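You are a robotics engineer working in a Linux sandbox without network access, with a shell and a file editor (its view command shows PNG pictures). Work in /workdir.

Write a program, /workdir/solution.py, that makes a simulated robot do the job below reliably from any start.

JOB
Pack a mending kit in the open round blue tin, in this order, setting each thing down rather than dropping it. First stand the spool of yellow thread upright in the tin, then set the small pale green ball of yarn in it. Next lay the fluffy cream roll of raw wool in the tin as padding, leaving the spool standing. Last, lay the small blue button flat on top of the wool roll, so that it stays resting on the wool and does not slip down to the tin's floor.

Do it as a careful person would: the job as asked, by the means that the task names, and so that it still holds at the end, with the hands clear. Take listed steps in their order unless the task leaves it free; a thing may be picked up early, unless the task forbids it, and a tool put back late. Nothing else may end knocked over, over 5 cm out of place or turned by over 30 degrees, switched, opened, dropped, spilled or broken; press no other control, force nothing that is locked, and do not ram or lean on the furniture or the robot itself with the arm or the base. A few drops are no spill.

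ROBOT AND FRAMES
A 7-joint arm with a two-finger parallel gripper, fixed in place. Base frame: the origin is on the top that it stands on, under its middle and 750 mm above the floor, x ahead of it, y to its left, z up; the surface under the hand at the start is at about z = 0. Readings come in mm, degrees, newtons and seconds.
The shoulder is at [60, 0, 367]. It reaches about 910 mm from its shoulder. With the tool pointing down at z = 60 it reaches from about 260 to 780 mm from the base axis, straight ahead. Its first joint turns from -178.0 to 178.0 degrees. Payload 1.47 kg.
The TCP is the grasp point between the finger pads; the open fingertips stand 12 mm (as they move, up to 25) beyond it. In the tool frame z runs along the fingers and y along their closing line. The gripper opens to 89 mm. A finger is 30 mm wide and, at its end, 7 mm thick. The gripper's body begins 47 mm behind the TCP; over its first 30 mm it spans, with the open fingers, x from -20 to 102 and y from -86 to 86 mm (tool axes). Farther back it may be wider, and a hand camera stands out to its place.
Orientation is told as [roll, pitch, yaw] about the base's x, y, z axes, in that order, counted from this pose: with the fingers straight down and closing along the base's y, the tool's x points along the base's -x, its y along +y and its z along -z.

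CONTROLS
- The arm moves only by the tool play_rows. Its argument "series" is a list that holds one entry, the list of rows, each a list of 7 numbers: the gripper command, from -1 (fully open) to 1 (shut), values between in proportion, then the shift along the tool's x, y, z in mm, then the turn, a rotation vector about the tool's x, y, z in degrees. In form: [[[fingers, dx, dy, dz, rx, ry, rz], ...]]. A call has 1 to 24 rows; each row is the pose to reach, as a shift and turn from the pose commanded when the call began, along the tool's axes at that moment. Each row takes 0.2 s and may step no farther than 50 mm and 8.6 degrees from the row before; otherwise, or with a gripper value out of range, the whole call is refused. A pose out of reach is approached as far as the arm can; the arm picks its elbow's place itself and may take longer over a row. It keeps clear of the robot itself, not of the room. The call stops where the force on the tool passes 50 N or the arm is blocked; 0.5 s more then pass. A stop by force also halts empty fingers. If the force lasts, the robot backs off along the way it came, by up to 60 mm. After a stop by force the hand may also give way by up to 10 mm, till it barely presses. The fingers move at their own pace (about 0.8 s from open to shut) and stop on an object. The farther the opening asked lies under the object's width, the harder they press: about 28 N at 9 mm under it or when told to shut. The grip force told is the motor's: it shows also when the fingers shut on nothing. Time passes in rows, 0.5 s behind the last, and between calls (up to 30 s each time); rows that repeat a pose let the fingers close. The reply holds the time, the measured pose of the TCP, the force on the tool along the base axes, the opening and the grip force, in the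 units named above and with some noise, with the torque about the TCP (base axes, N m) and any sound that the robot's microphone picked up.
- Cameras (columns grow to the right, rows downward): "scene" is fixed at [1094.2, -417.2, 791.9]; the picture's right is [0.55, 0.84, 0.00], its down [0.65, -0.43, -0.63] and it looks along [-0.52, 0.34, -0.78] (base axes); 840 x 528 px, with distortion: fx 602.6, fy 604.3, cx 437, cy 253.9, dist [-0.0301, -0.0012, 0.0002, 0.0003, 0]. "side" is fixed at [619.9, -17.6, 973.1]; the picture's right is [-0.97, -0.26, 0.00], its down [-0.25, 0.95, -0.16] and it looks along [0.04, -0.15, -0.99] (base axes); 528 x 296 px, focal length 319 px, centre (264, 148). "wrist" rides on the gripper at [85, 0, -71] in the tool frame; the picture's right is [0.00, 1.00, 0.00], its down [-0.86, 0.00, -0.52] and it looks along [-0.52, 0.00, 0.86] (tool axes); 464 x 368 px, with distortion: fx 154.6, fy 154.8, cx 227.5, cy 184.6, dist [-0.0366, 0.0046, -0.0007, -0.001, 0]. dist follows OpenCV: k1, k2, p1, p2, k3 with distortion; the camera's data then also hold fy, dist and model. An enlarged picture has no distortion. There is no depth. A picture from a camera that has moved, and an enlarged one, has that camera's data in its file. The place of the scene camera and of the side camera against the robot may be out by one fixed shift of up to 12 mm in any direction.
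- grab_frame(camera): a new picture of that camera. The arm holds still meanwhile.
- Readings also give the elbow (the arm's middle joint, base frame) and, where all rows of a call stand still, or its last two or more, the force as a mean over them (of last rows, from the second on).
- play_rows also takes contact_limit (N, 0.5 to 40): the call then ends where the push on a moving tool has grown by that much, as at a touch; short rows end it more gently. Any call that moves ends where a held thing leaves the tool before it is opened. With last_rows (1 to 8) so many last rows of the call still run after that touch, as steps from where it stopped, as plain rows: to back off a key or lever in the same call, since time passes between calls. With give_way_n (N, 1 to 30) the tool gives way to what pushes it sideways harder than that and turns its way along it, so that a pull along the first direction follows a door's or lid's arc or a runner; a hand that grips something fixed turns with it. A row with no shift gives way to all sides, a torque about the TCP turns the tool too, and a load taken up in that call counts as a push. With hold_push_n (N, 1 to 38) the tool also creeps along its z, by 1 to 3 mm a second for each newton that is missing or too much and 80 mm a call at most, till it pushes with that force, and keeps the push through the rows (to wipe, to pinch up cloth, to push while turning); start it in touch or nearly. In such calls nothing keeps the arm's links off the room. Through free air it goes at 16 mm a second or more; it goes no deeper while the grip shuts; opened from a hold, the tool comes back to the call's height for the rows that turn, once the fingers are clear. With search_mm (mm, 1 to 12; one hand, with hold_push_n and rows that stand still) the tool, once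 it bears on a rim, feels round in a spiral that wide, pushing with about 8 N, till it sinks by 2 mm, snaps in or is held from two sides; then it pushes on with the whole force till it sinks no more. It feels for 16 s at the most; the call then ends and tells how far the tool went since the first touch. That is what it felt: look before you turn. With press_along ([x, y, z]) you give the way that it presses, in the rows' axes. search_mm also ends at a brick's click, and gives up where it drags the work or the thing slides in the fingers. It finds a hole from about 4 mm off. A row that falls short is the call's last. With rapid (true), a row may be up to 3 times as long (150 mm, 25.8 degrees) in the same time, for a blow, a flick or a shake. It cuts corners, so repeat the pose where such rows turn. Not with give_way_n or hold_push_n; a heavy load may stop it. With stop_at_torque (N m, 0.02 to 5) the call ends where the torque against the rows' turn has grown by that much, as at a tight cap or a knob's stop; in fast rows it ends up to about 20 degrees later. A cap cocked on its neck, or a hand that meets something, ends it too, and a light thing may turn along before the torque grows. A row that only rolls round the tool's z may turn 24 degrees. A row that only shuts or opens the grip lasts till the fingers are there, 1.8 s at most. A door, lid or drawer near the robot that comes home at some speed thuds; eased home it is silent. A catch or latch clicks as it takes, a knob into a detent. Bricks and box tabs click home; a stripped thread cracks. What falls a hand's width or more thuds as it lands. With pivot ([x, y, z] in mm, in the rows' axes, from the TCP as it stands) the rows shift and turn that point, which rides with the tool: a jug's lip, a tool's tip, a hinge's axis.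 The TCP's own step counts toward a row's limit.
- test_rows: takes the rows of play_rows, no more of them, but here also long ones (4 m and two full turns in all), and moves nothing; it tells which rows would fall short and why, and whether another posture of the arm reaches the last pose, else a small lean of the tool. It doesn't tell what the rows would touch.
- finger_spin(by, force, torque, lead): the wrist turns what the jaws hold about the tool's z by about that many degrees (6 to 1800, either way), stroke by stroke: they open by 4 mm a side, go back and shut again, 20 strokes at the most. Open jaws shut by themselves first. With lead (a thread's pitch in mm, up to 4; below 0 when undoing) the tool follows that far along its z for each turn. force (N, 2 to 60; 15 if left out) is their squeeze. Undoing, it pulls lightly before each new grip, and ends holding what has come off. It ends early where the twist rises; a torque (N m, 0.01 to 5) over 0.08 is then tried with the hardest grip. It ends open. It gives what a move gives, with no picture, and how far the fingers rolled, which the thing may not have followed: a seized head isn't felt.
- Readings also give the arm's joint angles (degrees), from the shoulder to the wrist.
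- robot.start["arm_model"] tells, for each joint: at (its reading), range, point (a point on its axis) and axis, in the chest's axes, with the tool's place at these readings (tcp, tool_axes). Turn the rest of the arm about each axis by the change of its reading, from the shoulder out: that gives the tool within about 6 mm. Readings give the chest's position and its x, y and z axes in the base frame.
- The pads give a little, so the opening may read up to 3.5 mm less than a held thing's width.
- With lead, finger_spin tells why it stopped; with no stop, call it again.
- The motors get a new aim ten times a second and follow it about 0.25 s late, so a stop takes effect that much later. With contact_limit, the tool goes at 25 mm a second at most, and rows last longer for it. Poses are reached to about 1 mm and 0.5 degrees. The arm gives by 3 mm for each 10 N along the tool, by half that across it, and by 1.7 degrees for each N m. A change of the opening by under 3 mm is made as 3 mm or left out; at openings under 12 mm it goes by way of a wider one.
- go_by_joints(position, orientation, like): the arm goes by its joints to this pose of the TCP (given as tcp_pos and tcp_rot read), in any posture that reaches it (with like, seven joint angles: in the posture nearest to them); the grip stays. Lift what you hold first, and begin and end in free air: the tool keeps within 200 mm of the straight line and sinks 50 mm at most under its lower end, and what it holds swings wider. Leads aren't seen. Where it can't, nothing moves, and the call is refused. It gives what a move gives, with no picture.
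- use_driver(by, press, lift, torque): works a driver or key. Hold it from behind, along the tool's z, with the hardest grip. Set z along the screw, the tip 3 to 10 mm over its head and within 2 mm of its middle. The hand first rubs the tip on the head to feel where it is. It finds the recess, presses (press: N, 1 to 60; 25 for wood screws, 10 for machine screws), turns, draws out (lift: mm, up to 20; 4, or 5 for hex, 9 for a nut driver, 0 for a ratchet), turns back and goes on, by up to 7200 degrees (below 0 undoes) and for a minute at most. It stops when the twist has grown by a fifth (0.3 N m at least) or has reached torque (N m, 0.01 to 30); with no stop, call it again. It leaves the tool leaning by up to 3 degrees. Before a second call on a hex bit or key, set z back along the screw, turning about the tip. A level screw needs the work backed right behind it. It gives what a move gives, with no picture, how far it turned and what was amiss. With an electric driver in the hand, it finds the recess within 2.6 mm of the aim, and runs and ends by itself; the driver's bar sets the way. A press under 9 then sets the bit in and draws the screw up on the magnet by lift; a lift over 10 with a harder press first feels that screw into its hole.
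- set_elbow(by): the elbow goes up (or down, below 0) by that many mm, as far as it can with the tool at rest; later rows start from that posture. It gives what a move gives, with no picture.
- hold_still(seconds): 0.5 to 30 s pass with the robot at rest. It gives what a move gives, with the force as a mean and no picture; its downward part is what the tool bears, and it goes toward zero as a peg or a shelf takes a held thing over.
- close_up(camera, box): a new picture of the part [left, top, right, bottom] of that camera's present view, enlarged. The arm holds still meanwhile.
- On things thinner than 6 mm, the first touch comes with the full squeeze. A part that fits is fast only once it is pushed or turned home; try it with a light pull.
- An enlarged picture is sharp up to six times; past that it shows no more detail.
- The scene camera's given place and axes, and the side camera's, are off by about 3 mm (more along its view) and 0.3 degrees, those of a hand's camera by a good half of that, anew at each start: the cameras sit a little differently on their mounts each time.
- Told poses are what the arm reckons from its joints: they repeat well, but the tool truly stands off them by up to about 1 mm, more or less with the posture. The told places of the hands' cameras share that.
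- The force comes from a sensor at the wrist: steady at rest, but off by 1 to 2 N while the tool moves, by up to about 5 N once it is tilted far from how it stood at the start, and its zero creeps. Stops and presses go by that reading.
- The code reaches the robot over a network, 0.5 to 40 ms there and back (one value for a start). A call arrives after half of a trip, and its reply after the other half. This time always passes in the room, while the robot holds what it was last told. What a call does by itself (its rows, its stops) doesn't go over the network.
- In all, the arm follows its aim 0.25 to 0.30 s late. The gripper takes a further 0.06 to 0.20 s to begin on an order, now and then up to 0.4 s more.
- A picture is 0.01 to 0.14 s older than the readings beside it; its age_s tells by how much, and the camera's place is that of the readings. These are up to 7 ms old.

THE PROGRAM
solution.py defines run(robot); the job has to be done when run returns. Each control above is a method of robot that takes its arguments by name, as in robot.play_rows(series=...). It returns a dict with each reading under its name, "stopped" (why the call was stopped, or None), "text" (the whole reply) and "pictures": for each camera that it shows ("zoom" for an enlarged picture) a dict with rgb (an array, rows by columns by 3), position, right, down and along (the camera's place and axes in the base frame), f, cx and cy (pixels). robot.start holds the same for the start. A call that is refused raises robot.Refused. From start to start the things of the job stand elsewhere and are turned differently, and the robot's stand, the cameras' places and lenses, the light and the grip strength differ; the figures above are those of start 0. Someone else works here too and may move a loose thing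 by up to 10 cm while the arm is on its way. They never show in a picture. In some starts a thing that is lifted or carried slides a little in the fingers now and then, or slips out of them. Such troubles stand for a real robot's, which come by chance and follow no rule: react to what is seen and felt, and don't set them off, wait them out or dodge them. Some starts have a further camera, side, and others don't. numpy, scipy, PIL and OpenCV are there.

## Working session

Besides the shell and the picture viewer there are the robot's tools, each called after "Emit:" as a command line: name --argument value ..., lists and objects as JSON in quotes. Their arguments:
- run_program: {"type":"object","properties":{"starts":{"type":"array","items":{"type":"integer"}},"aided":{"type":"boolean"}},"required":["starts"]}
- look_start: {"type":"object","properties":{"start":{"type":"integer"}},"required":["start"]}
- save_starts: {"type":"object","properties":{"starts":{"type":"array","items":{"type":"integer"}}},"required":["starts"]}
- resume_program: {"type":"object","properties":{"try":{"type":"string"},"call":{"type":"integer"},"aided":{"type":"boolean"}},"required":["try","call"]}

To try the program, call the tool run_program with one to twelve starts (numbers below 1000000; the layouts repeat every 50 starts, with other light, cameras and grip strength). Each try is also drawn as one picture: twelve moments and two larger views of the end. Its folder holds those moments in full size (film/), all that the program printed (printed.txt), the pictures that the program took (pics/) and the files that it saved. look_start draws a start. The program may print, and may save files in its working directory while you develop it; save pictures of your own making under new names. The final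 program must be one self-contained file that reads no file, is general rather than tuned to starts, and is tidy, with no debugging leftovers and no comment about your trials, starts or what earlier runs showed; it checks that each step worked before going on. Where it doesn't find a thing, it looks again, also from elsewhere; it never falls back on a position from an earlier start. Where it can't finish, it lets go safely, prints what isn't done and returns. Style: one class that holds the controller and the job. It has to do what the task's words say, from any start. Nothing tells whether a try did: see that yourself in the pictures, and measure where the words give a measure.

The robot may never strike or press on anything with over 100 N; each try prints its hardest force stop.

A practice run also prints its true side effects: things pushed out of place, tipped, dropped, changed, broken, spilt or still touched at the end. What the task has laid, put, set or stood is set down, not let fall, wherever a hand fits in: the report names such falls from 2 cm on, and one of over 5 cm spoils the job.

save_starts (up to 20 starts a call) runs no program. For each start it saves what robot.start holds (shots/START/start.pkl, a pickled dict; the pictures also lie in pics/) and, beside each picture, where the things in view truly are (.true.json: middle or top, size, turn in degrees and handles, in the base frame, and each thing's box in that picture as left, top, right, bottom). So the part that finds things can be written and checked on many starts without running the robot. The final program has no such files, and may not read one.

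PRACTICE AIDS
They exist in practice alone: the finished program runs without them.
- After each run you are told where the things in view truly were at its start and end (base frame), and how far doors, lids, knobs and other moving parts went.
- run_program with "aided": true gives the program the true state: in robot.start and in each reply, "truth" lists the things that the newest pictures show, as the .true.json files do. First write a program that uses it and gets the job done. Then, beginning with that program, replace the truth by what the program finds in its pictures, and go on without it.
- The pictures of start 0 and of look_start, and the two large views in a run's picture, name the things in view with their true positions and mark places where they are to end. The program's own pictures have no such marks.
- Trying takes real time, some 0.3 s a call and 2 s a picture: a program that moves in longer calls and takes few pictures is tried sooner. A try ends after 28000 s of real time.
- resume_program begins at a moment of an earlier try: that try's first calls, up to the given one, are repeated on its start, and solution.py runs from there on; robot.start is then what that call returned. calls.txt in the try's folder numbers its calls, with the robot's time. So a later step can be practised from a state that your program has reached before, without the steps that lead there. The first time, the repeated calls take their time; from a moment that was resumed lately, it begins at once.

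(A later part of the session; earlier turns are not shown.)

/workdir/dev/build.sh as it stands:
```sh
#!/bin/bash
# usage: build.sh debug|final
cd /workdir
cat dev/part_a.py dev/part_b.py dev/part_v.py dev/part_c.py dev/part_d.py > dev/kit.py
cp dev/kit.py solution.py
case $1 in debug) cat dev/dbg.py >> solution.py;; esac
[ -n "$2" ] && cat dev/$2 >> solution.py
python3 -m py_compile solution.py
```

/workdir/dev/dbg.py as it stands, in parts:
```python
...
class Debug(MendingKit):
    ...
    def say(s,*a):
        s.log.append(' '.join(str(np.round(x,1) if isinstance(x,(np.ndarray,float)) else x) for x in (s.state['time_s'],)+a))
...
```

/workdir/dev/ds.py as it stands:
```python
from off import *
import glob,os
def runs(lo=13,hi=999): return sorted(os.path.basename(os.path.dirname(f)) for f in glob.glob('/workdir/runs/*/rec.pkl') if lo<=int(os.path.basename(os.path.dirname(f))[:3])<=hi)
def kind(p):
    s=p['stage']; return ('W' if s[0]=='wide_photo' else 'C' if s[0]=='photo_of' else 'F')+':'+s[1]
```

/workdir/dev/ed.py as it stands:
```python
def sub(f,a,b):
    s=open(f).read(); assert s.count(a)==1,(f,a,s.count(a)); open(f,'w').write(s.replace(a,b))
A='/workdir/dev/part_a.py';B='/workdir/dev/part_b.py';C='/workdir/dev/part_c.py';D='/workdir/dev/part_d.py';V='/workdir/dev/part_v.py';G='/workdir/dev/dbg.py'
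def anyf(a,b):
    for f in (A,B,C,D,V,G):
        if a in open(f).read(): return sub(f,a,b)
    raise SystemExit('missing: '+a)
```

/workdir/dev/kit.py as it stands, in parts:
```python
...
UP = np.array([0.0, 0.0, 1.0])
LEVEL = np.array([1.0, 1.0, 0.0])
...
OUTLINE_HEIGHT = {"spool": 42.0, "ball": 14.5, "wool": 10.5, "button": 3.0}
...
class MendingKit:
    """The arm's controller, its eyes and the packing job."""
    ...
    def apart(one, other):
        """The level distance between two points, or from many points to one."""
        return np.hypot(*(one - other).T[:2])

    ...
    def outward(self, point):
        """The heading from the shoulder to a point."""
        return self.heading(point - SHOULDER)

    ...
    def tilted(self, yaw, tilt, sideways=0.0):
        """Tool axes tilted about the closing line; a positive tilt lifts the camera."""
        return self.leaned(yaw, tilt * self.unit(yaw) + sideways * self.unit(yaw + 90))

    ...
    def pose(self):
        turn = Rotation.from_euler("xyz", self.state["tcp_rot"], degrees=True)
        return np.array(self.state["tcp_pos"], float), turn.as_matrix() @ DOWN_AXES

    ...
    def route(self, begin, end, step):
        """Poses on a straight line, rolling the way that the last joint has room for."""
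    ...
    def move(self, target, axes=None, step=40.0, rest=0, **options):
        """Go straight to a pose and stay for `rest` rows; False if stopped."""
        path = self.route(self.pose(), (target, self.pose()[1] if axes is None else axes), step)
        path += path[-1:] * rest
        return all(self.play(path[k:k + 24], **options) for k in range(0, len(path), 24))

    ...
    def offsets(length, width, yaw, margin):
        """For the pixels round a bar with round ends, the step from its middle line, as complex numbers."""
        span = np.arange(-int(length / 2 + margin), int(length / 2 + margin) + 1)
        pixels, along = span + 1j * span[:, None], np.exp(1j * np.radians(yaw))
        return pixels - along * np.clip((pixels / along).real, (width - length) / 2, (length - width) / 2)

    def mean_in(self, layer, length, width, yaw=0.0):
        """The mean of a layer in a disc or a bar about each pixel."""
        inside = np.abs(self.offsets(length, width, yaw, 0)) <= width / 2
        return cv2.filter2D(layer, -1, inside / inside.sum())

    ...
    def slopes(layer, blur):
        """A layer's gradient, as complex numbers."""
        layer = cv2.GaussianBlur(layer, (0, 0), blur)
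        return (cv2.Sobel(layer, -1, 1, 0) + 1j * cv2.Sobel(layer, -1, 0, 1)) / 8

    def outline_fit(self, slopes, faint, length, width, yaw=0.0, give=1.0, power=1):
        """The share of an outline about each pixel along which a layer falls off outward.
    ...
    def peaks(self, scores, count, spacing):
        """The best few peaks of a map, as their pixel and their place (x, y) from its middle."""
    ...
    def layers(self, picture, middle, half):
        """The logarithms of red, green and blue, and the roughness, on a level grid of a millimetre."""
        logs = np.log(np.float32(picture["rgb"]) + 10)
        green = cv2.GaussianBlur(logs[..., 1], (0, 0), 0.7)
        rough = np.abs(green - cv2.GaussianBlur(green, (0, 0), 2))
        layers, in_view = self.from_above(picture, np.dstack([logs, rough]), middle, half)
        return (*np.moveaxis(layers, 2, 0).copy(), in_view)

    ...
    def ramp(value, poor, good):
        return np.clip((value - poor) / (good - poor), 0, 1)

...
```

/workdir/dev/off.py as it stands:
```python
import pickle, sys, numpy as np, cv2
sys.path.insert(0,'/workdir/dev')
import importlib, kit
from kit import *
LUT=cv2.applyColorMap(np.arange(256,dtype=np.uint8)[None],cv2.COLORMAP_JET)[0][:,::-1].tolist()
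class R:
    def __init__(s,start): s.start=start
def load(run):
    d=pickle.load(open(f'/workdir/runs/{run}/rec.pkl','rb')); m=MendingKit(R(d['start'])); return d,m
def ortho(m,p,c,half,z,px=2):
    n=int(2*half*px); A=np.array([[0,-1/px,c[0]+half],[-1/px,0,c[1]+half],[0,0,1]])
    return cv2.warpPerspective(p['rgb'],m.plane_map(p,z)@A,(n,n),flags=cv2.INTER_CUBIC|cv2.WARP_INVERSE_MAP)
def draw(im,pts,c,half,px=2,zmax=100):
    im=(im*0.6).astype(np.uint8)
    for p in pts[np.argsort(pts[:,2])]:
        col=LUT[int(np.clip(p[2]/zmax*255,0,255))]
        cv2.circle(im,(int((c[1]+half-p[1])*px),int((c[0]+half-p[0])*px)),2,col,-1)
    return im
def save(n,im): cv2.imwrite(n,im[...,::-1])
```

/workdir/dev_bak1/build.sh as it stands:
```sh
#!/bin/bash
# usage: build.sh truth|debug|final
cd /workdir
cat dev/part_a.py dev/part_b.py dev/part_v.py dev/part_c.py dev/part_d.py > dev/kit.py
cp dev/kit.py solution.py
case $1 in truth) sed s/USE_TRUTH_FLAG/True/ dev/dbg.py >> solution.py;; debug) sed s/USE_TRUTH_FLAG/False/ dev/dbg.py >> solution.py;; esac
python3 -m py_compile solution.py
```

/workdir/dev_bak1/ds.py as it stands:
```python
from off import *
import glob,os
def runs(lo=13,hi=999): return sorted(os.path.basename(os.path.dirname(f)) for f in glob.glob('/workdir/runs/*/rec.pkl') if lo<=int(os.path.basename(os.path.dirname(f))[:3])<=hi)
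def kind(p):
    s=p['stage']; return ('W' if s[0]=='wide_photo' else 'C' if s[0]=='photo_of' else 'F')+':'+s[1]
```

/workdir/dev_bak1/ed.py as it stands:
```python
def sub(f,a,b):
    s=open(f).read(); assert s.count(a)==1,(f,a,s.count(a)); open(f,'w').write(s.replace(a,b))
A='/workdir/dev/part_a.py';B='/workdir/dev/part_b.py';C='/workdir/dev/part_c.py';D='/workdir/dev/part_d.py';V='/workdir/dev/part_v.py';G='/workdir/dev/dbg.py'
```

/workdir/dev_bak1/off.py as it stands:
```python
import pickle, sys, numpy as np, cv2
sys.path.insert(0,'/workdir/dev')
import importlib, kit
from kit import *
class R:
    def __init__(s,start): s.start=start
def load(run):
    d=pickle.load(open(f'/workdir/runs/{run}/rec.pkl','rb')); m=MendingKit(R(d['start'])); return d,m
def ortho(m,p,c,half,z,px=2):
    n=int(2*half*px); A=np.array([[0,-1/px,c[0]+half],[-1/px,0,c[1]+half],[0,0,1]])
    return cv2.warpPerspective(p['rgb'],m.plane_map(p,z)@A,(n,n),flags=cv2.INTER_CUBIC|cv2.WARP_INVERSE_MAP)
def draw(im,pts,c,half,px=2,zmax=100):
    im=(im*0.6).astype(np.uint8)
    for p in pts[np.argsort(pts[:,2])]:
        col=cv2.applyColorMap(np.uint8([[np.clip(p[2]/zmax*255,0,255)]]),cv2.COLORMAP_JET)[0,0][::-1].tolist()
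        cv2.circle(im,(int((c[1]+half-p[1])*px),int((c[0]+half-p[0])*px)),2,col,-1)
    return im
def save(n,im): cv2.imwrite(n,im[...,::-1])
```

```bash
cd /workdir; grep -h "PICK button True" runs/0[2-3]*/log.txt | awk '{print $6}' | sort -n | uniq -c; grep -H "SLIDE" runs/*/log.txt | cut -c1-200 | head -40; grep -H -A1 "PICK button True" runs/0[2-3]*/log.txt | grep "way button" | awk '{print $7}' | sort -n | uniq -c
```

```text
      4 21.2
      2 21.3
      2 21.4
      6 21.5
     33 21.6
      8 21.7
      6 21.8
      1 21.9
     23 22.0
     25 22.1
runs/013_start0/log.txt:131.6 SLIDE spool [-6.1 -0.4 29.6] -> [-6.4  0.6 29.9] tilt 1 7 gap 27.5 tcp [710.8 -35.2 175.6]
runs/013_start0/log.txt:133.4 SLIDE spool [-6.4  0.6 29.9] -> [-6.2  0.2 29.6] tilt 7 1 gap 27.5 tcp [688.7 -17.5 174.5]
runs/013_start4/log.txt:57.8 SLIDE spool [-9.4 -1.8 18.7] -> [-9.2  0.5 19. ] tilt 0 10 gap 27.6 tcp [523.4 449.1 170.9]
runs/013_start4/log.txt:59.8 SLIDE spool [-9.2  0.5 19. ] -> [-9.3  0.6 19.1] tilt 10 1 gap 27.6 tcp [483.5 464.4 169.5]
runs/013_start6/log.txt:42.1 SLIDE spool [-5.2 -0.1 20.5] -> [-5.5  0.4 20.4] tilt 0 9 gap 27.3 tcp [425.1 465.  172. ]
runs/013_start6/log.txt:44.0 SLIDE spool [-5.5  0.4 20.4] -> [-6.1  0.4 20.6] tilt 9 1 gap 27.3 tcp [390.1 461.8 171. ]
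runs/013_start8/log.txt:42.8 SLIDE spool [-5.8  0.  30.6] -> [-5.9  0.4 30.4] tilt 0 39 gap 27.6 tcp [472.8 468.6 175.6]
runs/013_start8/log.txt:46.8 SLIDE spool [-5.9  0.4 30.4] -> [-5.5 -0.3 31. ] tilt 39 1 gap 27.6 tcp [388.2 463.  173.8]
runs/015_start0/log.txt:179.7 SLIDE wool [-5.   0.6 24.3] -> [-4.8  1.2 24.8] tilt 0 7 gap 40.3 tcp [693.4 -65.2  77.6]
runs/015_start36/log.txt:172.0 SLIDE wool [-7.9 -0.3 17.9] -> [-7.8 -0.5 18. ] tilt 0 9 gap 41.5 tcp [456.4 456.9  73.6]
runs/017_start1/log.txt:71.8 SLIDE spool [ 8.3  1.1 18. ] -> [ 7.3 -1.4 18.7] tilt 0 0 gap 27.4 tcp [546.4 470.3 171.4]
runs/017_start5/log.txt:189.4 SLIDE wool [-19.1   2.7  17.2] -> [-19.4   2.6  16.8] tilt 0 10 gap 41.0 tcp [494.7 455.6  77.2]
runs/020_start22/log.txt:90.4 SLIDE spool [ 40.7 118.2  43.2] -> [ 35.5 118.4  71.2] tilt 0 0 gap 27.5 tcp [591.2 533.   84. ]
runs/020_start22/log.txt:91.2 SLIDE spool [ 35.5 118.4  71.2] -> [ 32.7 118.5  72.1] tilt 0 0 gap 27.5 tcp [592.4 533.7  85.4]
runs/020_start22/log.txt:92.8 SLIDE spool [ 32.7 118.5  72.1] -> [ 17.4 118.5 158.2] tilt 0 0 gap 27.5 tcp [591.4 533.9 173.1]
runs/020_start22/log.txt:97.4 SLIDE spool [ 17.4 118.5 158.2] -> [-268.8  232.3   99.2] tilt 0 0 gap 27.5 tcp [374.7 461.6 174.1]
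runs/020_start22/log.txt:98.9 SLIDE spool [-268.8  232.3   99.2] -> [-286.7  230.6  171.4] tilt 0 0 gap 27.5 tcp [375.  461.9 250.1]
runs/020_start22/log.txt:103.7 SLIDE spool [-286.7  230.6  171.4] -> [211.9 186.8 389. ] tilt 0 0 gap 27.5 tcp [320.9 310.9 245.1]
runs/020_start22/log.txt:109.8 SLIDE spool [211.9 186.8 389. ] -> [-284.   231.7  172.8] tilt 0 0 gap 27.5 tcp [375.6 461.4 249.7]
runs/020_start22/log.txt:112.2 SLIDE spool [-284.   231.7  172.8] -> [-251.   232.2   15.9] tilt 0 0 gap 27.5 tcp [375.1 461.8  89.4]
runs/020_start22/log.txt:114.6 SLIDE spool [-251.   232.2   15.9] -> [-244.7  231.7  -10.6] tilt 0 0 gap 27.5 tcp [376.  461.8  62. ]
runs/020_start22/log.txt:119.3 SLIDE spool [-244.7  231.7  -10.6] -> [-240.4  234.4  -24.4] tilt 0 0 gap 27.5 tcp [375.1 461.8  48.1]
runs/021_start28/log.txt:119.6 SLIDE ball [-6.3 -1.9 19.1] -> [-8.4  0.6 18.2] tilt 0 0 gap 24.3 tcp [499.2 469.  159.6]
runs/027_start55/log.txt:234.3 SLIDE wool [-19.7   2.   17.7] -> [-19.8   2.4  17.2] tilt 0 7 gap 40.8 tcp [508.3 462.7  82.8]
runs/027_start70/log.txt:228.7 SLIDE wool [-13.2  -0.7  11.8] -> [-13.1  -0.4  11.6] tilt 6 0 gap 38.3 tcp [548.7 457.  159.4]
runs/027_start70/log.txt:230.3 SLIDE wool [-13.1  -0.4  11.6] -> [-13.3   0.2  12.4] tilt 0 6 gap 38.3 tcp [548.  457.2  79.1]
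runs/027_start73/log.txt:238.0 SLIDE wool [-20.1   0.1   7.4] -> [-19.9  -0.3   7.9] tilt 4 0 gap 38.7 tcp [502.7 451.7 159.2]
runs/031_start86/log.txt:78.1 SLIDE spool [ 5.6  0.9 30.3] -> [ 4.6 -1.6 31.6] tilt 0 0 gap 27.6 tcp [495.7 447.  177.1]
runs/031_start86/log.txt:330.1 SLIDE wool [-16.3   0.   10.5] -> [-16.4   0.8  11.3] tilt 4 0 gap 41.6 tcp [449.4 458.  159.4]
     72 0
     10 6
      7 12
      4 24
      6 28
      2 32
      6 33
      3 36
```

View /workdir/runs/035_start160/film.png

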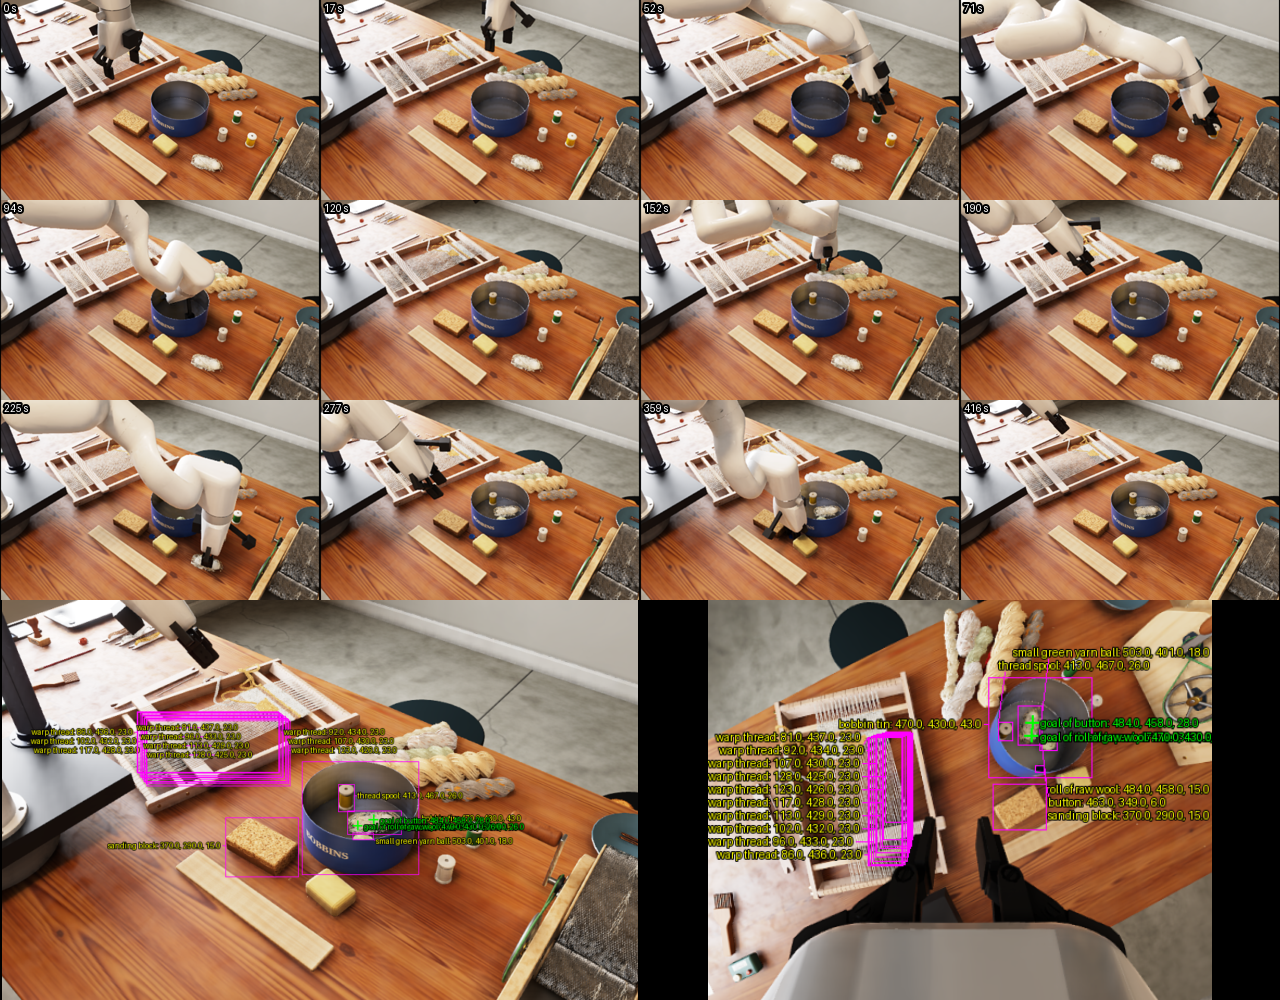

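```bash
cd /workdir; cat > dev/exp6.py <<'E'

_play=Debug.play
def play(s,path,**k):
    ok=_play(s,path,**k)
    if s.stage=='button' and (s.held or s.way) and 'button' in s.true:
        t=s.true['button']; p,a=s.pose()
        s.say('REL',np.round(a.T@(t['centre']-p),1),'true',t['centre'],t.get('tilt'),'seen',any(x['name']=='button' for x in s.state.get('truth',[])),'tcp',p,'gap',s.state['finger_gap'],'grip',s.state['grip_force'])
    return ok
Debug.play=play
E
dev/build.sh debug exp6.py
```

```text
(no output)
```

Emit:
run_program --starts '[160]' --aided true

```text
start 160: the program ran to its end; ended at 332 s after 180 calls; force stops 0; side effects: none; picture: runs/036_start160/film.png
truly, at the start (base frame, mm): thread spool middle [722.0, 472.0, 22.0], turned 63.0 degrees; bobbin tin middle [470.0, 430.0, 43.0], turned 0.0 degrees; small green yarn ball middle [322.0, 649.0, 14.0]; roll of raw wool middle [657.0, 319.0, 11.0], turned 20.0 degrees; button middle [457.0, 298.0, 2.0], turned 140.0 degrees; sanding block middle [370.0, 290.0, 15.0], turned 4.0 degrees; wide shed stick middle [435.0, 195.0, 4.0], turned 0.0 degrees; waxing sponge middle [520.0, 290.0, 14.0]; warp thread middle [128.0, 425.0, 23.0]; warp thread middle [123.0, 426.0, 23.0]; warp thread middle [117.0, 428.0, 23.0]; warp thread middle [113.0, 429.0, 23.0]; warp thread middle [107.0, 430.0, 23.0]; warp thread middle [102.0, 432.0, 23.0]; thread spool middle [640.0, 435.0, 22.0], turned 0.0 degrees; warp thread middle [96.0, 433.0, 23.0]
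truly, at the end (base frame, mm): thread spool middle [423.0, 469.0, 26.0], turned -156.0 degrees; bobbin tin middle [470.0, 430.0, 43.0], turned 0.0 degrees; small green yarn ball middle [505.0, 396.0, 18.0]; roll of raw wool middle [484.0, 459.0, 15.0], turned 47.0 degrees; button middle [485.0, 461.0, 27.0], turned -83.0 degrees; sanding block middle [370.0, 290.0, 15.0], turned 4.0 degrees; wide shed stick middle [435.0, 195.0, 4.0], turned 0.0 degrees; waxing sponge middle [520.0, 290.0, 14.0]; warp thread middle [128.0, 425.0, 23.0]; warp thread middle [123.0, 426.0, 23.0]; warp thread middle [117.0, 428.0, 23.0]; warp thread middle [113.0, 429.0, 23.0]; warp thread middle [107.0, 430.0, 23.0]; warp thread middle [102.0, 432.0, 23.0]; white skein middle [368.0, 597.0, 19.0]; warp thread middle [96.0, 433.0, 23.0]
truly, parts that move: licker-in roller turns from 0 (shut) to 360 (open) degrees: 0 at the start, 0 to 0 on the way, 0 at the end; drum carder crank turns from 0 (shut) to 360 (open) degrees: 0 at the start, 0 to 0 on the way, 0 at the end
```

```bash
cd /workdir; sed -n '/INSPECT .*wool/,$p' runs/036_start160/log.txt | cut -c1-220
```

```text
253.1 INSPECT ['spool', 'ball', 'wool']
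253.1   spot button pic 0 400 [457.  299.5   0. ] 0 sure n 1 err [0.  1.5] cpu 0.7
256.2   spot button pic 42 130 [457.3 300.3   0. ] 0 sure n 1 err [0.3 2.3] cpu 0.1
256.2   spot button pic 43 15 [457.5 299.9   0. ] 0 sure n 1 err [0.5 1.9] cpu 0.0
265.2 way button yaw-out -129 lean 6 gap 27 cost 4.9 total 9.0 least 4.0 spare 222 [457.6 305.6  26.4] lift 40 back 0 cpu 11.2 [4938, 58]
288.4 REL [ 20.3   0.8 126.7] true [457.0, 298.0, 2.0] 0 seen True tcp [457.4 305.4 130.1] gap 27.2 grip 0.1
292.1 REL [14.9  0.7 64.1] true [457.0, 298.0, 2.0] 0 seen True tcp [458.  305.9  67.3] gap 27.2 grip 0.0
292.1   spot button pic 51 10 [457.  296.6   0. ] 0 sure n 1 err [-0.  -1.4] cpu 0.0
295.4 REL [10.4  0.8 27.6] true [457.0, 298.0, 2.0] 0 seen True tcp [457.9 305.5  30.5] gap 27.2 grip 0.0
297.6 REL [ 9.6  0.6 23.6] true [457.0, 298.0, 2.0] 0 seen True tcp [457.6 305.2  26.5] gap 27.2 grip 0.5
297.6 touch 0.1
298.8 REL [10.8 -0.5 23.7] true [457.0, 298.0, 2.0] 0 seen True tcp [456.8 306.2  26.7] gap 27.2 grip 0.1
300.3 REL [10.6 -0.3 23.9] true [457.0, 298.0, 2.0] 0 seen True tcp [457.  306.   26.9] gap 21.3 grip 27.7
301.7 REL [10.7 -0.4 23.7] true [458.0, 297.0, 14.0] 0 seen True tcp [457.6 305.2  38.7] gap 21.3 grip 27.8
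301.7 PICK button True gap 21.3 ([458.0, 297.0, 14.0], 141.0, 0)
301.7 way button yaw-out -2 lean 6 gap 32 cost 0.6 total 0.8 least 13.5 spare 76 [479.3 455.   51.4] lift 40 back 0 cpu 0.2 [4392, 58]
302.9 REL [10.3 -0.4 23.9] true [458.0, 298.0, 42.0] 0 seen True tcp [457.8 305.7  66.9] gap 21.3 grip 27.5
303.8 REL [10.8 -0.4 24.2] true [458.0, 298.0, 41.0] 0 seen True tcp [457.7 306.2  66.2] gap 21.3 grip 27.8
305.5 REL [10.9 -0.2 24.4] true [458.0, 297.0, 151.0] 0 seen True tcp [458.1 305.3 176.4] gap 21.3 grip 28.1
310.9 REL [10.4  0.7 24.5] true [486.0, 460.0, 151.0] 0 seen True tcp [480.  454.9 176.4] gap 21.3 grip 28.0
311.7 REL [10.3  0.5 24.6] true [485.0, 461.0, 151.0] 0 seen True tcp [479.3 455.8 176.5] gap 21.3 grip 28.3
311.7   tin pic 52 110 [470.6 432.4   0. ] err [0.6 2.4]
313.4 REL [10.9  0.4 24.5] true [486.0, 460.0, 71.0] 0 seen True tcp [479.9 454.3  96.5] gap 21.3 grip 28.4
314.4 REL [10.4  0.4 24.2] true [485.0, 460.0, 65.0] 0 seen True tcp [479.3 454.7  90.2] gap 21.3 grip 27.8
315.2 REL [10.5  0.5 24.6] true [485.0, 460.0, 66.0] 0 seen True tcp [479.1 454.8  91.6] gap 21.3 grip 28.8
317.5 REL [10.8 -0.1 24.6] true [485.0, 461.0, 40.0] 0 seen True tcp [479.4 455.1  65.6] gap 21.3 grip 27.1
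322.3 REL [10.7  0.1 24.2] true [485.0, 461.0, 27.0] 0 seen True tcp [479.3 455.2  52.2] gap 21.3 grip 28.5
322.3 touch 0.8
323.9 REL [10.8 -0.  24.1] true [485.0, 461.0, 27.0] 0 seen True tcp [479.3 455.1  52.1] gap 32.5 grip 0.1
325.9 REL [13.8  0.3 53.9] true [485.0, 461.0, 27.0] 0 seen True tcp [479.1 455.4  82.1] gap 32.5 grip 0.1
325.9 PUT button True [483.3 459.1  25. ] ([485.0, 461.0, 27.0], -83.0, 0)
326.6 REL [15.5 -0.9 62.5] true [485.0, 461.0, 27.0] 0 seen True tcp [479.4 454.1  90.8] gap 32.5 grip 0.1
327.4 REL [14.2  0.  63.2] true [485.0, 461.0, 27.0] 0 seen True tcp [479.7 455.6  91.3] gap 32.5 grip 0.0
329.6 REL [ 32.2   1.3 220.6] true [485.0, 461.0, 27.0] 0 seen True tcp [478.1 455.2 249.8] gap 32.5 grip 0.0
332.1   tin pic 53 130 [470.6 431.8   0. ] err [0.6 1.8]
332.1   spot spool pic 54 14 [423.2 469.4   4. ] 0 sure n 1 err [0.2 0.4] cpu 0.0
332.1   spot ball pic 54 14 [505.4 398.7   4. ] 3 sure n 1 err [0.4 2.7] cpu 0.1
332.1   spot wool pic 54 14 [483.2 458.8   4. ] 46 sure n 1 err [-0.8 -0.2] cpu 0.5
332.1   spot button pic 54 14 [484.3 461.7  25. ] 0 sure n 1 err [-0.7  0.7] cpu 0.0
332.1 INSPECT ['spool', 'ball', 'wool', 'button']
```

```bash
cd /workdir; cat > dev/exp7.py <<'E'

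def run(robot):
    m=MendingKit(robot); m.grip=1.0; m.lens_error=np.zeros(2)
    def rel(o):
        t=[t for t in o.get('truth',[]) if t['name']=='button']; p,a=m.pose()
        print(m.state['time_s'],np.round(p,1),m.state['finger_gap'],m.state['grip_force'],(np.round(a.T@(t[0]['centre']-p),1),t[0]) if t else None,m.state['stopped'])
    rel(robot.close_up(camera='wrist',box=[190,130,270,200]))
    p,a=m.pose()
    for k in range(2):
        m.play([(p,a)]*3); rel(m.state)
    m.move(p*LEVEL+176*UP,a,step=20); rel(m.state)
    robot.close_up(camera='wrist',box=[190,130,270,200])
    end=np.array([479.6,454,176.]); ax=m.tilted(m.outward(end)-3,6)
    path=m.route(m.pose(),(end,ax),25)
    for k in range(0,len(path),4):
        m.play(path[k:k+4]); rel(m.state)
    robot.close_up(camera='wrist',box=[190,130,270,200])
E
dev/build.sh final exp7.py
```

```text
(no output)
```

Emit:
resume_program --try "035_start160" --call 179 --aided true

```text
start 160: the program ran to its end; ended at 372 s after 11 calls; force stops 0; side effects: button is still touched; picture: runs/037_start160/film.png
truly, at the start (base frame, mm): thread spool middle [722.0, 472.0, 22.0], turned 63.0 degrees; bobbin tin middle [470.0, 430.0, 43.0], turned 0.0 degrees; small green yarn ball middle [322.0, 649.0, 14.0]; roll of raw wool middle [657.0, 319.0, 11.0], turned 20.0 degrees; button middle [457.0, 298.0, 2.0], turned 140.0 degrees; sanding block middle [370.0, 290.0, 15.0], turned 4.0 degrees; wide shed stick middle [435.0, 195.0, 4.0], turned 0.0 degrees; waxing sponge middle [520.0, 290.0, 14.0]; warp thread middle [128.0, 425.0, 23.0]; warp thread middle [123.0, 426.0, 23.0]; warp thread middle [117.0, 428.0, 23.0]; warp thread middle [113.0, 429.0, 23.0]; warp thread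 middle [107.0, 430.0, 23.0]; warp thread middle [102.0, 432.0, 23.0]; thread spool middle [640.0, 435.0, 22.0], turned 0.0 degrees; warp thread middle [96.0, 433.0, 23.0]
truly, at the end (base frame, mm): thread spool middle [413.0, 467.0, 26.0], turned -145.0 degrees; bobbin tin middle [470.0, 430.0, 43.0], turned 0.0 degrees; small green yarn ball middle [503.0, 401.0, 18.0]; roll of raw wool middle [484.0, 458.0, 15.0], turned 46.0 degrees; button middle [488.0, 461.0, 152.0], turned -84.0 degrees; thread spool middle [640.0, 435.0, 22.0], turned 0.0 degrees; waxing sponge middle [521.0, 288.0, 14.0]; thick straw skein middle [494.0, 633.0, 27.0]; thread spool middle [640.0, 535.0, 22.0], turned 80.0 degrees; white skein middle [368.0, 597.0, 19.0]; small red skein middle [463.0, 639.0, 8.0]; sanding block middle [370.0, 290.0, 15.0], turned 4.0 degrees; grey and orange skein middle [584.0, 649.0, 17.0]; pale green skein middle [460.0, 687.0, 16.0]; thin cream skein middle [387.0, 699.0, 13.0]; wide shed stick middle [435.0, 195.0, 4.0], turned 0.0 degrees
truly, parts that move: licker-in roller turns from 0 (shut) to 360 (open) degrees: 0 at the start, 0 to 0 on the way, 0 at the end; drum carder crank turns from 0 (shut) to 360 (open) degrees: 0 at the start, 0 to 0 on the way, 0 at the end
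360.5 [457.5 305.4  38.5] 21.7 27.2 (array([ 9.9, -0.4, 24.6]), {'name': 'button', 'centre': [458.0, 298.0, 13.0], 'size': [22.0, 21.0, 4.0], 'yaw': 140.0, 'tilt': 0, 'foot_top_z': [11.0, 15.0]}) None
361.7 [457.6 305.6  38.5] 21.7 27.7 (array([ 9.1, -0.3, 24.7]), {'name': 'button', 'centre': [458.0, 299.0, 13.0], 'size': [22.0, 21.0, 4.0], 'yaw': 140.0, 'tilt': 0, 'foot_top_z': [11.0, 15.0]}) None
362.9 [457.6 305.6  38.5] 21.7 28.1 (array([ 9.1, -0.3, 24.7]), {'name': 'button', 'centre': [458.0, 299.0, 13.0], 'size': [22.0, 21.0, 4.0], 'yaw': 140.0, 'tilt': 0, 'foot_top_z': [11.0, 15.0]}) None
364.9 [457.6 304.4 176.1] 21.7 28.0 (array([ 9.9, -0.3, 24.2]), {'name': 'button', 'centre': [458.0, 297.0, 151.0], 'size': [22.0, 21.0, 4.0], 'yaw': 140.0, 'tilt': 0, 'foot_top_z': [149.0, 153.0]}) None
366.3 [462.1 334.9 175.7] 21.7 27.3 (array([ 9.4, -0.4, 24.1]), {'name': 'button', 'centre': [467.0, 329.0, 151.0], 'size': [22.0, 21.0, 4.0], 'yaw': 167.0, 'tilt': 4, 'foot_top_z': [148.0, 153.0]}) None
367.7 [466.9 363.9 176.1] 21.3 27.7 (array([ 9.5,  0.4, 23.9]), {'name': 'button', 'centre': [475.0, 360.0, 152.0], 'size': [22.0, 21.0, 4.0], 'yaw': -166.0, 'tilt': 7, 'foot_top_z': [148.0, 155.0]}) None
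369.0 [470.4 394.7 175.6] 21.3 27.8 (array([ 9.5,  0.2, 24.1]), {'name': 'button', 'centre': [481.0, 395.0, 152.0], 'size': [22.0, 21.0, 4.0], 'yaw': -138.0, 'tilt': 10, 'foot_top_z': [148.0, 156.0]}) None
370.4 [475.7 424.1 177.1] 21.3 28.1 (array([ 9.4, -0.3, 24. ]), {'name': 'button', 'centre': [486.0, 429.0, 154.0], 'size': [22.0, 21.0, 4.0], 'yaw': -111.0, 'tilt': 11, 'foot_top_z': [149.0, 158.0]}) None
371.8 [479.4 453.1 175.5] 21.3 28.1 (array([ 9. ,  0.2, 24.6]), {'name': 'button', 'centre': [488.0, 461.0, 152.0], 'size': [22.0, 21.0, 4.0], 'yaw': -84.0, 'tilt': 12, 'foot_top_z': [147.0, 157.0]}) None
```

```bash
cd /workdir; ls runs/037_start160/pics; python3 -c "
import cv2,glob,numpy as np
fs=sorted(glob.glob('runs/037_start160/pics/*zoom.png'))[-3:]
cv2.imwrite('dev/m1.png',np.hstack([cv2.imread(f) for f in fs]))"
```

```text
215_zoom.json
215_zoom.png
219_zoom.json
219_zoom.png
225_zoom.json
225_zoom.png
```

View /workdir/dev/m1.png

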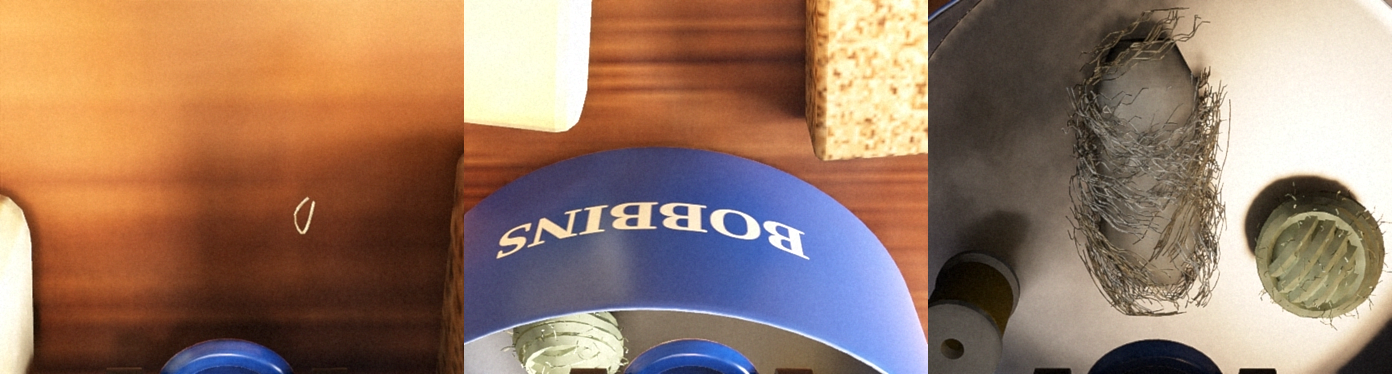

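```bash
cd /workdir/dev; cat > z13.py <<'E'
from ds import *
from multiprocessing import Pool
cv2.setNumThreads(1)
name='button'; data=[o for o in pickle.load(open('cache2.pkl','rb')) if o['name']==name]
d,_=load('035_start160')
for i in (61,62,63,64,66,68,71,74): data.append(dict(run='160',k='shade',p=d['pics'][i],near=np.array([470,400,4.]),reach=130,t=np.array([463,350,4.])))
for r in runs(33,35)[::2]:
    d,_=load(r); ps=[p for p in d['pics'] if kind(p)=='C:inspect']
    import re
    log=open(f'/workdir/runs/{r}/log.txt').read()
    g=re.findall(r'tin pic \S+ 20 \[\s*([-\d.]+)\s+([-\d.]+)',log)
    if not g or r.endswith('160'): continue
    tin=np.array([float(g[0][0]),float(g[0][1]),4.])
    for p in ps[:3]:
        if p['item']!='button': data.append(dict(run=r,k='tin-empty',p=p,near=tin,reach=90,t=None))
    g=re.findall(r'PUT button True \[\s*([-\d.]+)\s+([-\d.]+)\s+([-\d.]+)',log)
    if g: data.append(dict(run=r,k='on-wool',p=ps[-1],near=tin+21*UP,reach=90,t=np.array(g[-1],float)))
m=MendingKit(R({}))
def f(k,faint,lo=-0.3,hi=0.2):
    def g(L):
        red,green,blue,rough=L
        return [m.outline_fit(m.slopes(blue-k*red,0.8),faint,22,22,give=0.8)*m.ramp(m.mean_in(blue-red,20,20),lo,hi)]
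    return g
V={'now':f(1,0.08),'1.5':f(1.5,0.08),'2':f(2,0.1),'1.5b':f(1.5,0.08,-0.3,0.15),'1.3':f(1.3,0.07)}
def one(o):
    mid=o['near']+OUTLINE_HEIGHT[name]*UP; reach=o['reach']
    *L,iv=m.layers(o['p'],mid,reach+55)
    off=m.offsets(0,0,0,reach+55); ok=iv*(np.abs(off)<=reach)
    if o['t'] is None: dist=np.abs(off)*0+999
    else: q=o['t']-o['near']; dist=np.abs(off-(q[0]+1j*q[1]))
    r={}
    for k,f in V.items():
        s=np.array(f(L)).max(0)*ok
        pk=next(m.peaks(s*(dist<12),1,0))[1]
        r[k]=(float((s*(dist<12)).max()),float((s*(dist>30)).max()),0 if o['t'] is None else float(m.apart(pk+o['near'],o['t'])))
    return r
with Pool(2) as P: res=P.map(one,data,8)
for kk in sorted({o['k'] for o in data}):
    for v in V:
        a=np.array([r[v] for o,r in zip(data,res) if o['k']==kk])
        print('%-14s %-6s n %3d true'%(kk,v,len(a)),np.percentile(a[:,0],[0,3,10,50]).round(2),'false',np.percentile(a[:,1],[50,90,97,100]).round(2),'err',np.percentile(a[:,2],[50,90]).round(2))
E
OMP_NUM_THREADS=1 timeout 550 python3 z13.py
```

```text
C:pick30       now    n  35 true [0.   0.02 0.81 0.84] false [0. 0. 0. 0.] err [2.33 3.81]
C:pick30       1.5    n  35 true [0.   0.02 0.84 0.86] false [0. 0. 0. 0.] err [2.59 4.02]
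C:pick30       2      n  35 true [0.   0.02 0.84 0.86] false [0. 0. 0. 0.] err [2.75 4.27]
C:pick30       1.5b   n  35 true [0.   0.02 0.84 0.86] false [0. 0. 0. 0.] err [2.59 4.02]
C:pick30       1.3    n  35 true [0.   0.02 0.85 0.87] false [0. 0. 0. 0.] err [2.49 3.95]
C:study80      now    n  42 true [0.83 0.84 0.87 0.88] false [0.   0.1  0.23 0.34] err [0.01 0.02]
C:study80      1.5    n  42 true [0.86 0.86 0.88 0.89] false [0.   0.1  0.25 0.36] err [0.07 0.17]
C:study80      2      n  42 true [0.85 0.86 0.88 0.89] false [0.   0.09 0.24 0.35] err [0.1 0.3]
C:study80      1.5b   n  42 true [0.86 0.86 0.88 0.89] false [0.   0.12 0.25 0.36] err [0.07 0.17]
C:study80      1.3    n  42 true [0.86 0.87 0.89 0.9 ] false [0.   0.11 0.25 0.37] err [0.05 0.11]
W:look_at250   now    n  42 true [0.77 0.78 0.81 0.83] false [0.36 0.4  0.43 0.45] err [0.49 0.65]
W:look_at250   1.5    n  42 true [0.8  0.81 0.83 0.85] false [0.39 0.45 0.46 0.49] err [0.54 0.7 ]
W:look_at250   2      n  42 true [0.79 0.8  0.82 0.84] false [0.39 0.45 0.46 0.47] err [0.57 0.88]
W:look_at250   1.5b   n  42 true [0.8  0.81 0.83 0.85] false [0.39 0.45 0.46 0.49] err [0.54 0.7 ]
W:look_at250   1.3    n  42 true [0.81 0.82 0.84 0.86] false [0.4  0.45 0.47 0.5 ] err [0.53 0.68]
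W:look_at400   now    n  36 true [0.74 0.77 0.78 0.8 ] false [0.39 0.42 0.43 0.43] err [2.72 4.8 ]
W:look_at400   1.5    n  36 true [0.78 0.8  0.81 0.83] false [0.4  0.42 0.43 0.43] err [2.84 4.47]
W:look_at400   2      n  36 true [0.76 0.79 0.79 0.82] false [0.39 0.42 0.43 0.46] err [2.73 4.18]
W:look_at400   1.5b   n  36 true [0.78 0.8  0.81 0.83] false [0.41 0.43 0.44 0.47] err [2.84 4.47]
W:look_at400   1.3    n  36 true [0.79 0.81 0.82 0.84] false [0.42 0.44 0.45 0.45] err [2.83 4.61]
absent         now    n 185 true [0. 0. 0. 0.] false [0.09 0.18 0.21 0.23] err [0. 0.]
absent         1.5    n 185 true [0. 0. 0. 0.] false [0.13 0.21 0.25 0.26] err [0. 0.]
absent         2      n 185 true [0. 0. 0. 0.] false [0.14 0.22 0.25 0.27] err [0. 0.]
absent         1.5b   n 185 true [0. 0. 0. 0.] false [0.14 0.24 0.27 0.28] err [0. 0.]
absent         1.3    n 185 true [0. 0. 0. 0.] false [0.12 0.21 0.25 0.26] err [0. 0.]
inspect        now    n  56 true [0.73 0.75 0.76 0.78] false [0.09 0.16 0.19 0.23] err [0.98 1.76]
inspect        1.5    n  56 true [0.8  0.82 0.82 0.84] false [0.12 0.2  0.23 0.26] err [1.   1.74]
inspect        2      n  56 true [0.81 0.82 0.83 0.85] false [0.13 0.21 0.23 0.27] err [0.96 1.71]
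inspect        1.5b   n  56 true [0.8  0.82 0.82 0.84] false [0.14 0.23 0.25 0.28] err [1.   1.74]
inspect        1.3    n  56 true [0.8  0.81 0.82 0.84] false [0.12 0.2  0.23 0.26] err [1.   1.74]
on-wool        now    n  18 true [0.74 0.75 0.76 0.78] false [0.1  0.16 0.18 0.19] err [0.74 1.83]
on-wool        1.5    n  18 true [0.8  0.81 0.83 0.84] false [0.12 0.19 0.21 0.22] err [0.75 1.92]
on-wool        2      n  18 true [0.81 0.82 0.83 0.85] false [0.13 0.19 0.22 0.22] err [0.74 1.97]
on-wool        1.5b   n  18 true [0.8  0.81 0.83 0.84] false [0.13 0.21 0.23 0.24] err [0.75 1.92]
on-wool        1.3    n  18 true [0.8  0.81 0.82 0.84] false [0.12 0.19 0.21 0.22] err [0.74 1.9 ]
shade          now    n   8 true [0.16 0.19 0.26 0.39] false [0.3  0.4  0.41 0.41] err [2.14 2.86]
shade          1.5    n   8 true [0.4  0.43 0.51 0.59] false [0.33 0.41 0.41 0.41] err [1.24 2.31]
shade          2      n   8 true [0.44 0.47 0.54 0.63] false [0.32 0.38 0.38 0.38] err [1.26 2.4 ]
shade          1.5b   n   8 true [0.44 0.46 0.52 0.63] false [0.34 0.41 0.41 0.41] err [1.19 2.36]
shade          1.3    n   8 true [0.36 0.39 0.47 0.56] false [0.33 0.42 0.43 0.43] err [1.32 2.2 ]
tin-empty      now    n  54 true [0. 0. 0. 0.] false [0.14 0.19 0.21 0.22] err [0. 0.]
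tin-empty      1.5    n  54 true [0. 0. 0. 0.] false [0.17 0.23 0.24 0.25] err [0. 0.]
tin-empty      2      n  54 true [0. 0. 0. 0.] false [0.18 0.23 0.24 0.25] err [0. 0.]
tin-empty      1.5b   n  54 true [0. 0. 0. 0.] false [0.19 0.25 0.27 0.28] err [0. 0.]
tin-empty      1.3    n  54 true [0. 0. 0. 0.] false [0.16 0.23 0.24 0.26] err [0. 0.]
```

```bash
cd /workdir/dev; python3 - <<'E'
from ed import *
anyf('''        """A blue disc."""
        outline = self.outline_fit(self.slopes(blue - red, 0.8), 0.08, 22, 22, give=0.8)
        return [outline * self.ramp(self.mean_in(blue - red, 20, 20), -0.3, 0.2)]''','''        """A dark blue disc."""
        outline = self.outline_fit(self.slopes(blue - 1.5 * red, 0.8), 0.08, 22, 22, give=0.8)
        return [outline * self.ramp(self.mean_in(blue - red, 20, 20), -0.3, 0.15)]''')
E
./build.sh debug exp6.py; sed -n '183,186p' ../runs/035_start160/calls.txt
```

```text
183 366.7 s play_rows
184 368.3 s play_rows
185 369.3 s play_rows
186 373.4 s play_rows
```

Emit:
resume_program --try "035_start160" --call 184

```text
start 160: the program crashed; ended at 421 s after 22 calls; force stops 0; side effects: button was dropped, not set down; picture: runs/038_start160/film.png
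truly, at the start (base frame, mm): thread spool middle [722.0, 472.0, 22.0], turned 63.0 degrees; bobbin tin middle [470.0, 430.0, 43.0], turned 0.0 degrees; small green yarn ball middle [322.0, 649.0, 14.0]; roll of raw wool middle [657.0, 319.0, 11.0], turned 20.0 degrees; button middle [457.0, 298.0, 2.0], turned 140.0 degrees; sanding block middle [370.0, 290.0, 15.0], turned 4.0 degrees; wide shed stick middle [435.0, 195.0, 4.0], turned 0.0 degrees; waxing sponge middle [520.0, 290.0, 14.0]; warp thread middle [128.0, 425.0, 23.0]; warp thread middle [123.0, 426.0, 23.0]; warp thread middle [117.0, 428.0, 23.0]; warp thread middle [113.0, 429.0, 23.0]; warp thread middle [107.0, 430.0, 23.0]; warp thread middle [102.0, 432.0, 23.0]; thread spool middle [640.0, 435.0, 22.0], turned 0.0 degrees; warp thread middle [96.0, 433.0, 23.0]
truly, at the end (base frame, mm): thread spool middle [413.0, 467.0, 26.0], turned -145.0 degrees; bobbin tin middle [470.0, 430.0, 43.0], turned 0.0 degrees; small green yarn ball middle [503.0, 401.0, 18.0]; roll of raw wool middle [484.0, 458.0, 15.0], turned 46.0 degrees; button middle [463.0, 349.0, 6.0], turned 54.0 degrees; sanding block middle [370.0, 290.0, 15.0], turned 4.0 degrees; wide shed stick middle [435.0, 195.0, 4.0], turned 0.0 degrees; warp thread middle [128.0, 425.0, 23.0]; waxing sponge middle [521.0, 288.0, 14.0]; warp thread middle [123.0, 426.0, 23.0]; warp thread middle [117.0, 428.0, 23.0]; warp thread middle [113.0, 429.0, 23.0]; warp thread middle [107.0, 430.0, 23.0]; warp thread middle [102.0, 432.0, 23.0]; warp thread middle [96.0, 433.0, 23.0]; warp thread middle [92.0, 434.0, 23.0]
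truly, parts that move: licker-in roller turns from 0 (shut) to 360 (open) degrees: 0 at the start, 0 to 0 on the way, 0 at the end; drum carder crank turns from 0 (shut) to 360 (open) degrees: 0 at the start, 0 to 0 on the way, 0 at the end
Traceback (most recent call last):
  File "solution.py", line 980, in run
    try: d.run()
         ~~~~~^^
  File "solution.py", line 887, in run
    self.pack(name)
    ~~~~~~~~~^^^^^^
  File "solution.py", line 865, in pack
    thing = self.find(name)
  File "solution.py", line 960, in find
    s.stage=name; return super().find(name)
                         ~~~~~~~~~~~~^^^^^^
  File "solution.py", line 711, in find
    thing = self.study(name, lead)
  File "solution.py", line 686, in study
    close = self.photo_of(rough["at"], 85)
  File "solution.py", line 334, in photo_of
    camera = self.robot.start["pictures"]["wrist"]
             ~~~~~~~~~~~~~~~~~~~~~~~~~~~~^^^^^^^^^
KeyError: 'wrist'
```

```bash
cd /workdir/dev; cat > exp8.py <<'E'

_run=run
def run(robot):
    for c in ('wrist','scene'): robot.start.setdefault('pictures',{}).update(robot.grab_frame(camera=c)['pictures'])
    _run(robot)
E
cat exp6.py exp8.py > exp9.py; ./build.sh debug exp9.py
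```

```text
(no output)
```

Emit:
resume_program --try "035_start160" --call 184 --aided true

```text
start 160: the program ran to its end; ended at 766 s after 209 calls; force stops 0; side effects: button was dropped, not set down; picture: runs/039_start160/film.png
truly, at the start (base frame, mm): thread spool middle [722.0, 472.0, 22.0], turned 63.0 degrees; bobbin tin middle [470.0, 430.0, 43.0], turned 0.0 degrees; small green yarn ball middle [322.0, 649.0, 14.0]; roll of raw wool middle [657.0, 319.0, 11.0], turned 20.0 degrees; button middle [457.0, 298.0, 2.0], turned 140.0 degrees; sanding block middle [370.0, 290.0, 15.0], turned 4.0 degrees; wide shed stick middle [435.0, 195.0, 4.0], turned 0.0 degrees; waxing sponge middle [520.0, 290.0, 14.0]; warp thread middle [128.0, 425.0, 23.0]; warp thread middle [123.0, 426.0, 23.0]; warp thread middle [117.0, 428.0, 23.0]; warp thread middle [113.0, 429.0, 23.0]; warp thread middle [107.0, 430.0, 23.0]; warp thread middle [102.0, 432.0, 23.0]; thread spool middle [640.0, 435.0, 22.0], turned 0.0 degrees; warp thread middle [96.0, 433.0, 23.0]
truly, at the end (base frame, mm): thread spool middle [413.0, 466.0, 26.0], turned -145.0 degrees; bobbin tin middle [470.0, 428.0, 43.0], turned 0.0 degrees; small green yarn ball middle [502.0, 400.0, 18.0]; roll of raw wool middle [484.0, 456.0, 15.0], turned 46.0 degrees; button middle [461.0, 347.0, 6.0], turned 54.0 degrees; waxing sponge middle [521.0, 288.0, 14.0]; sanding block middle [370.0, 290.0, 15.0], turned 4.0 degrees; wide shed stick middle [435.0, 195.0, 4.0], turned 0.0 degrees; thread spool middle [640.0, 435.0, 22.0], turned 0.0 degrees; thread spool middle [640.0, 535.0, 22.0], turned 80.0 degrees; white skein middle [368.0, 597.0, 19.0]; thick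 straw skein middle [494.0, 633.0, 27.0]; small red skein middle [463.0, 639.0, 8.0]; grey and orange skein middle [584.0, 649.0, 17.0]; warp thread middle [128.0, 425.0, 23.0]; warp thread middle [123.0, 426.0, 23.0]
truly, parts that move: licker-in roller turns from 0 (shut) to 360 (open) degrees: 0 at the start, 0 to 0 on the way, 0 at the end; drum carder crank turns from 0 (shut) to 360 (open) degrees: 0 at the start, 0 to 0 on the way, 0 at the end
Stopped: too many tries with the button
Not done: lay the blue button on the wool
```

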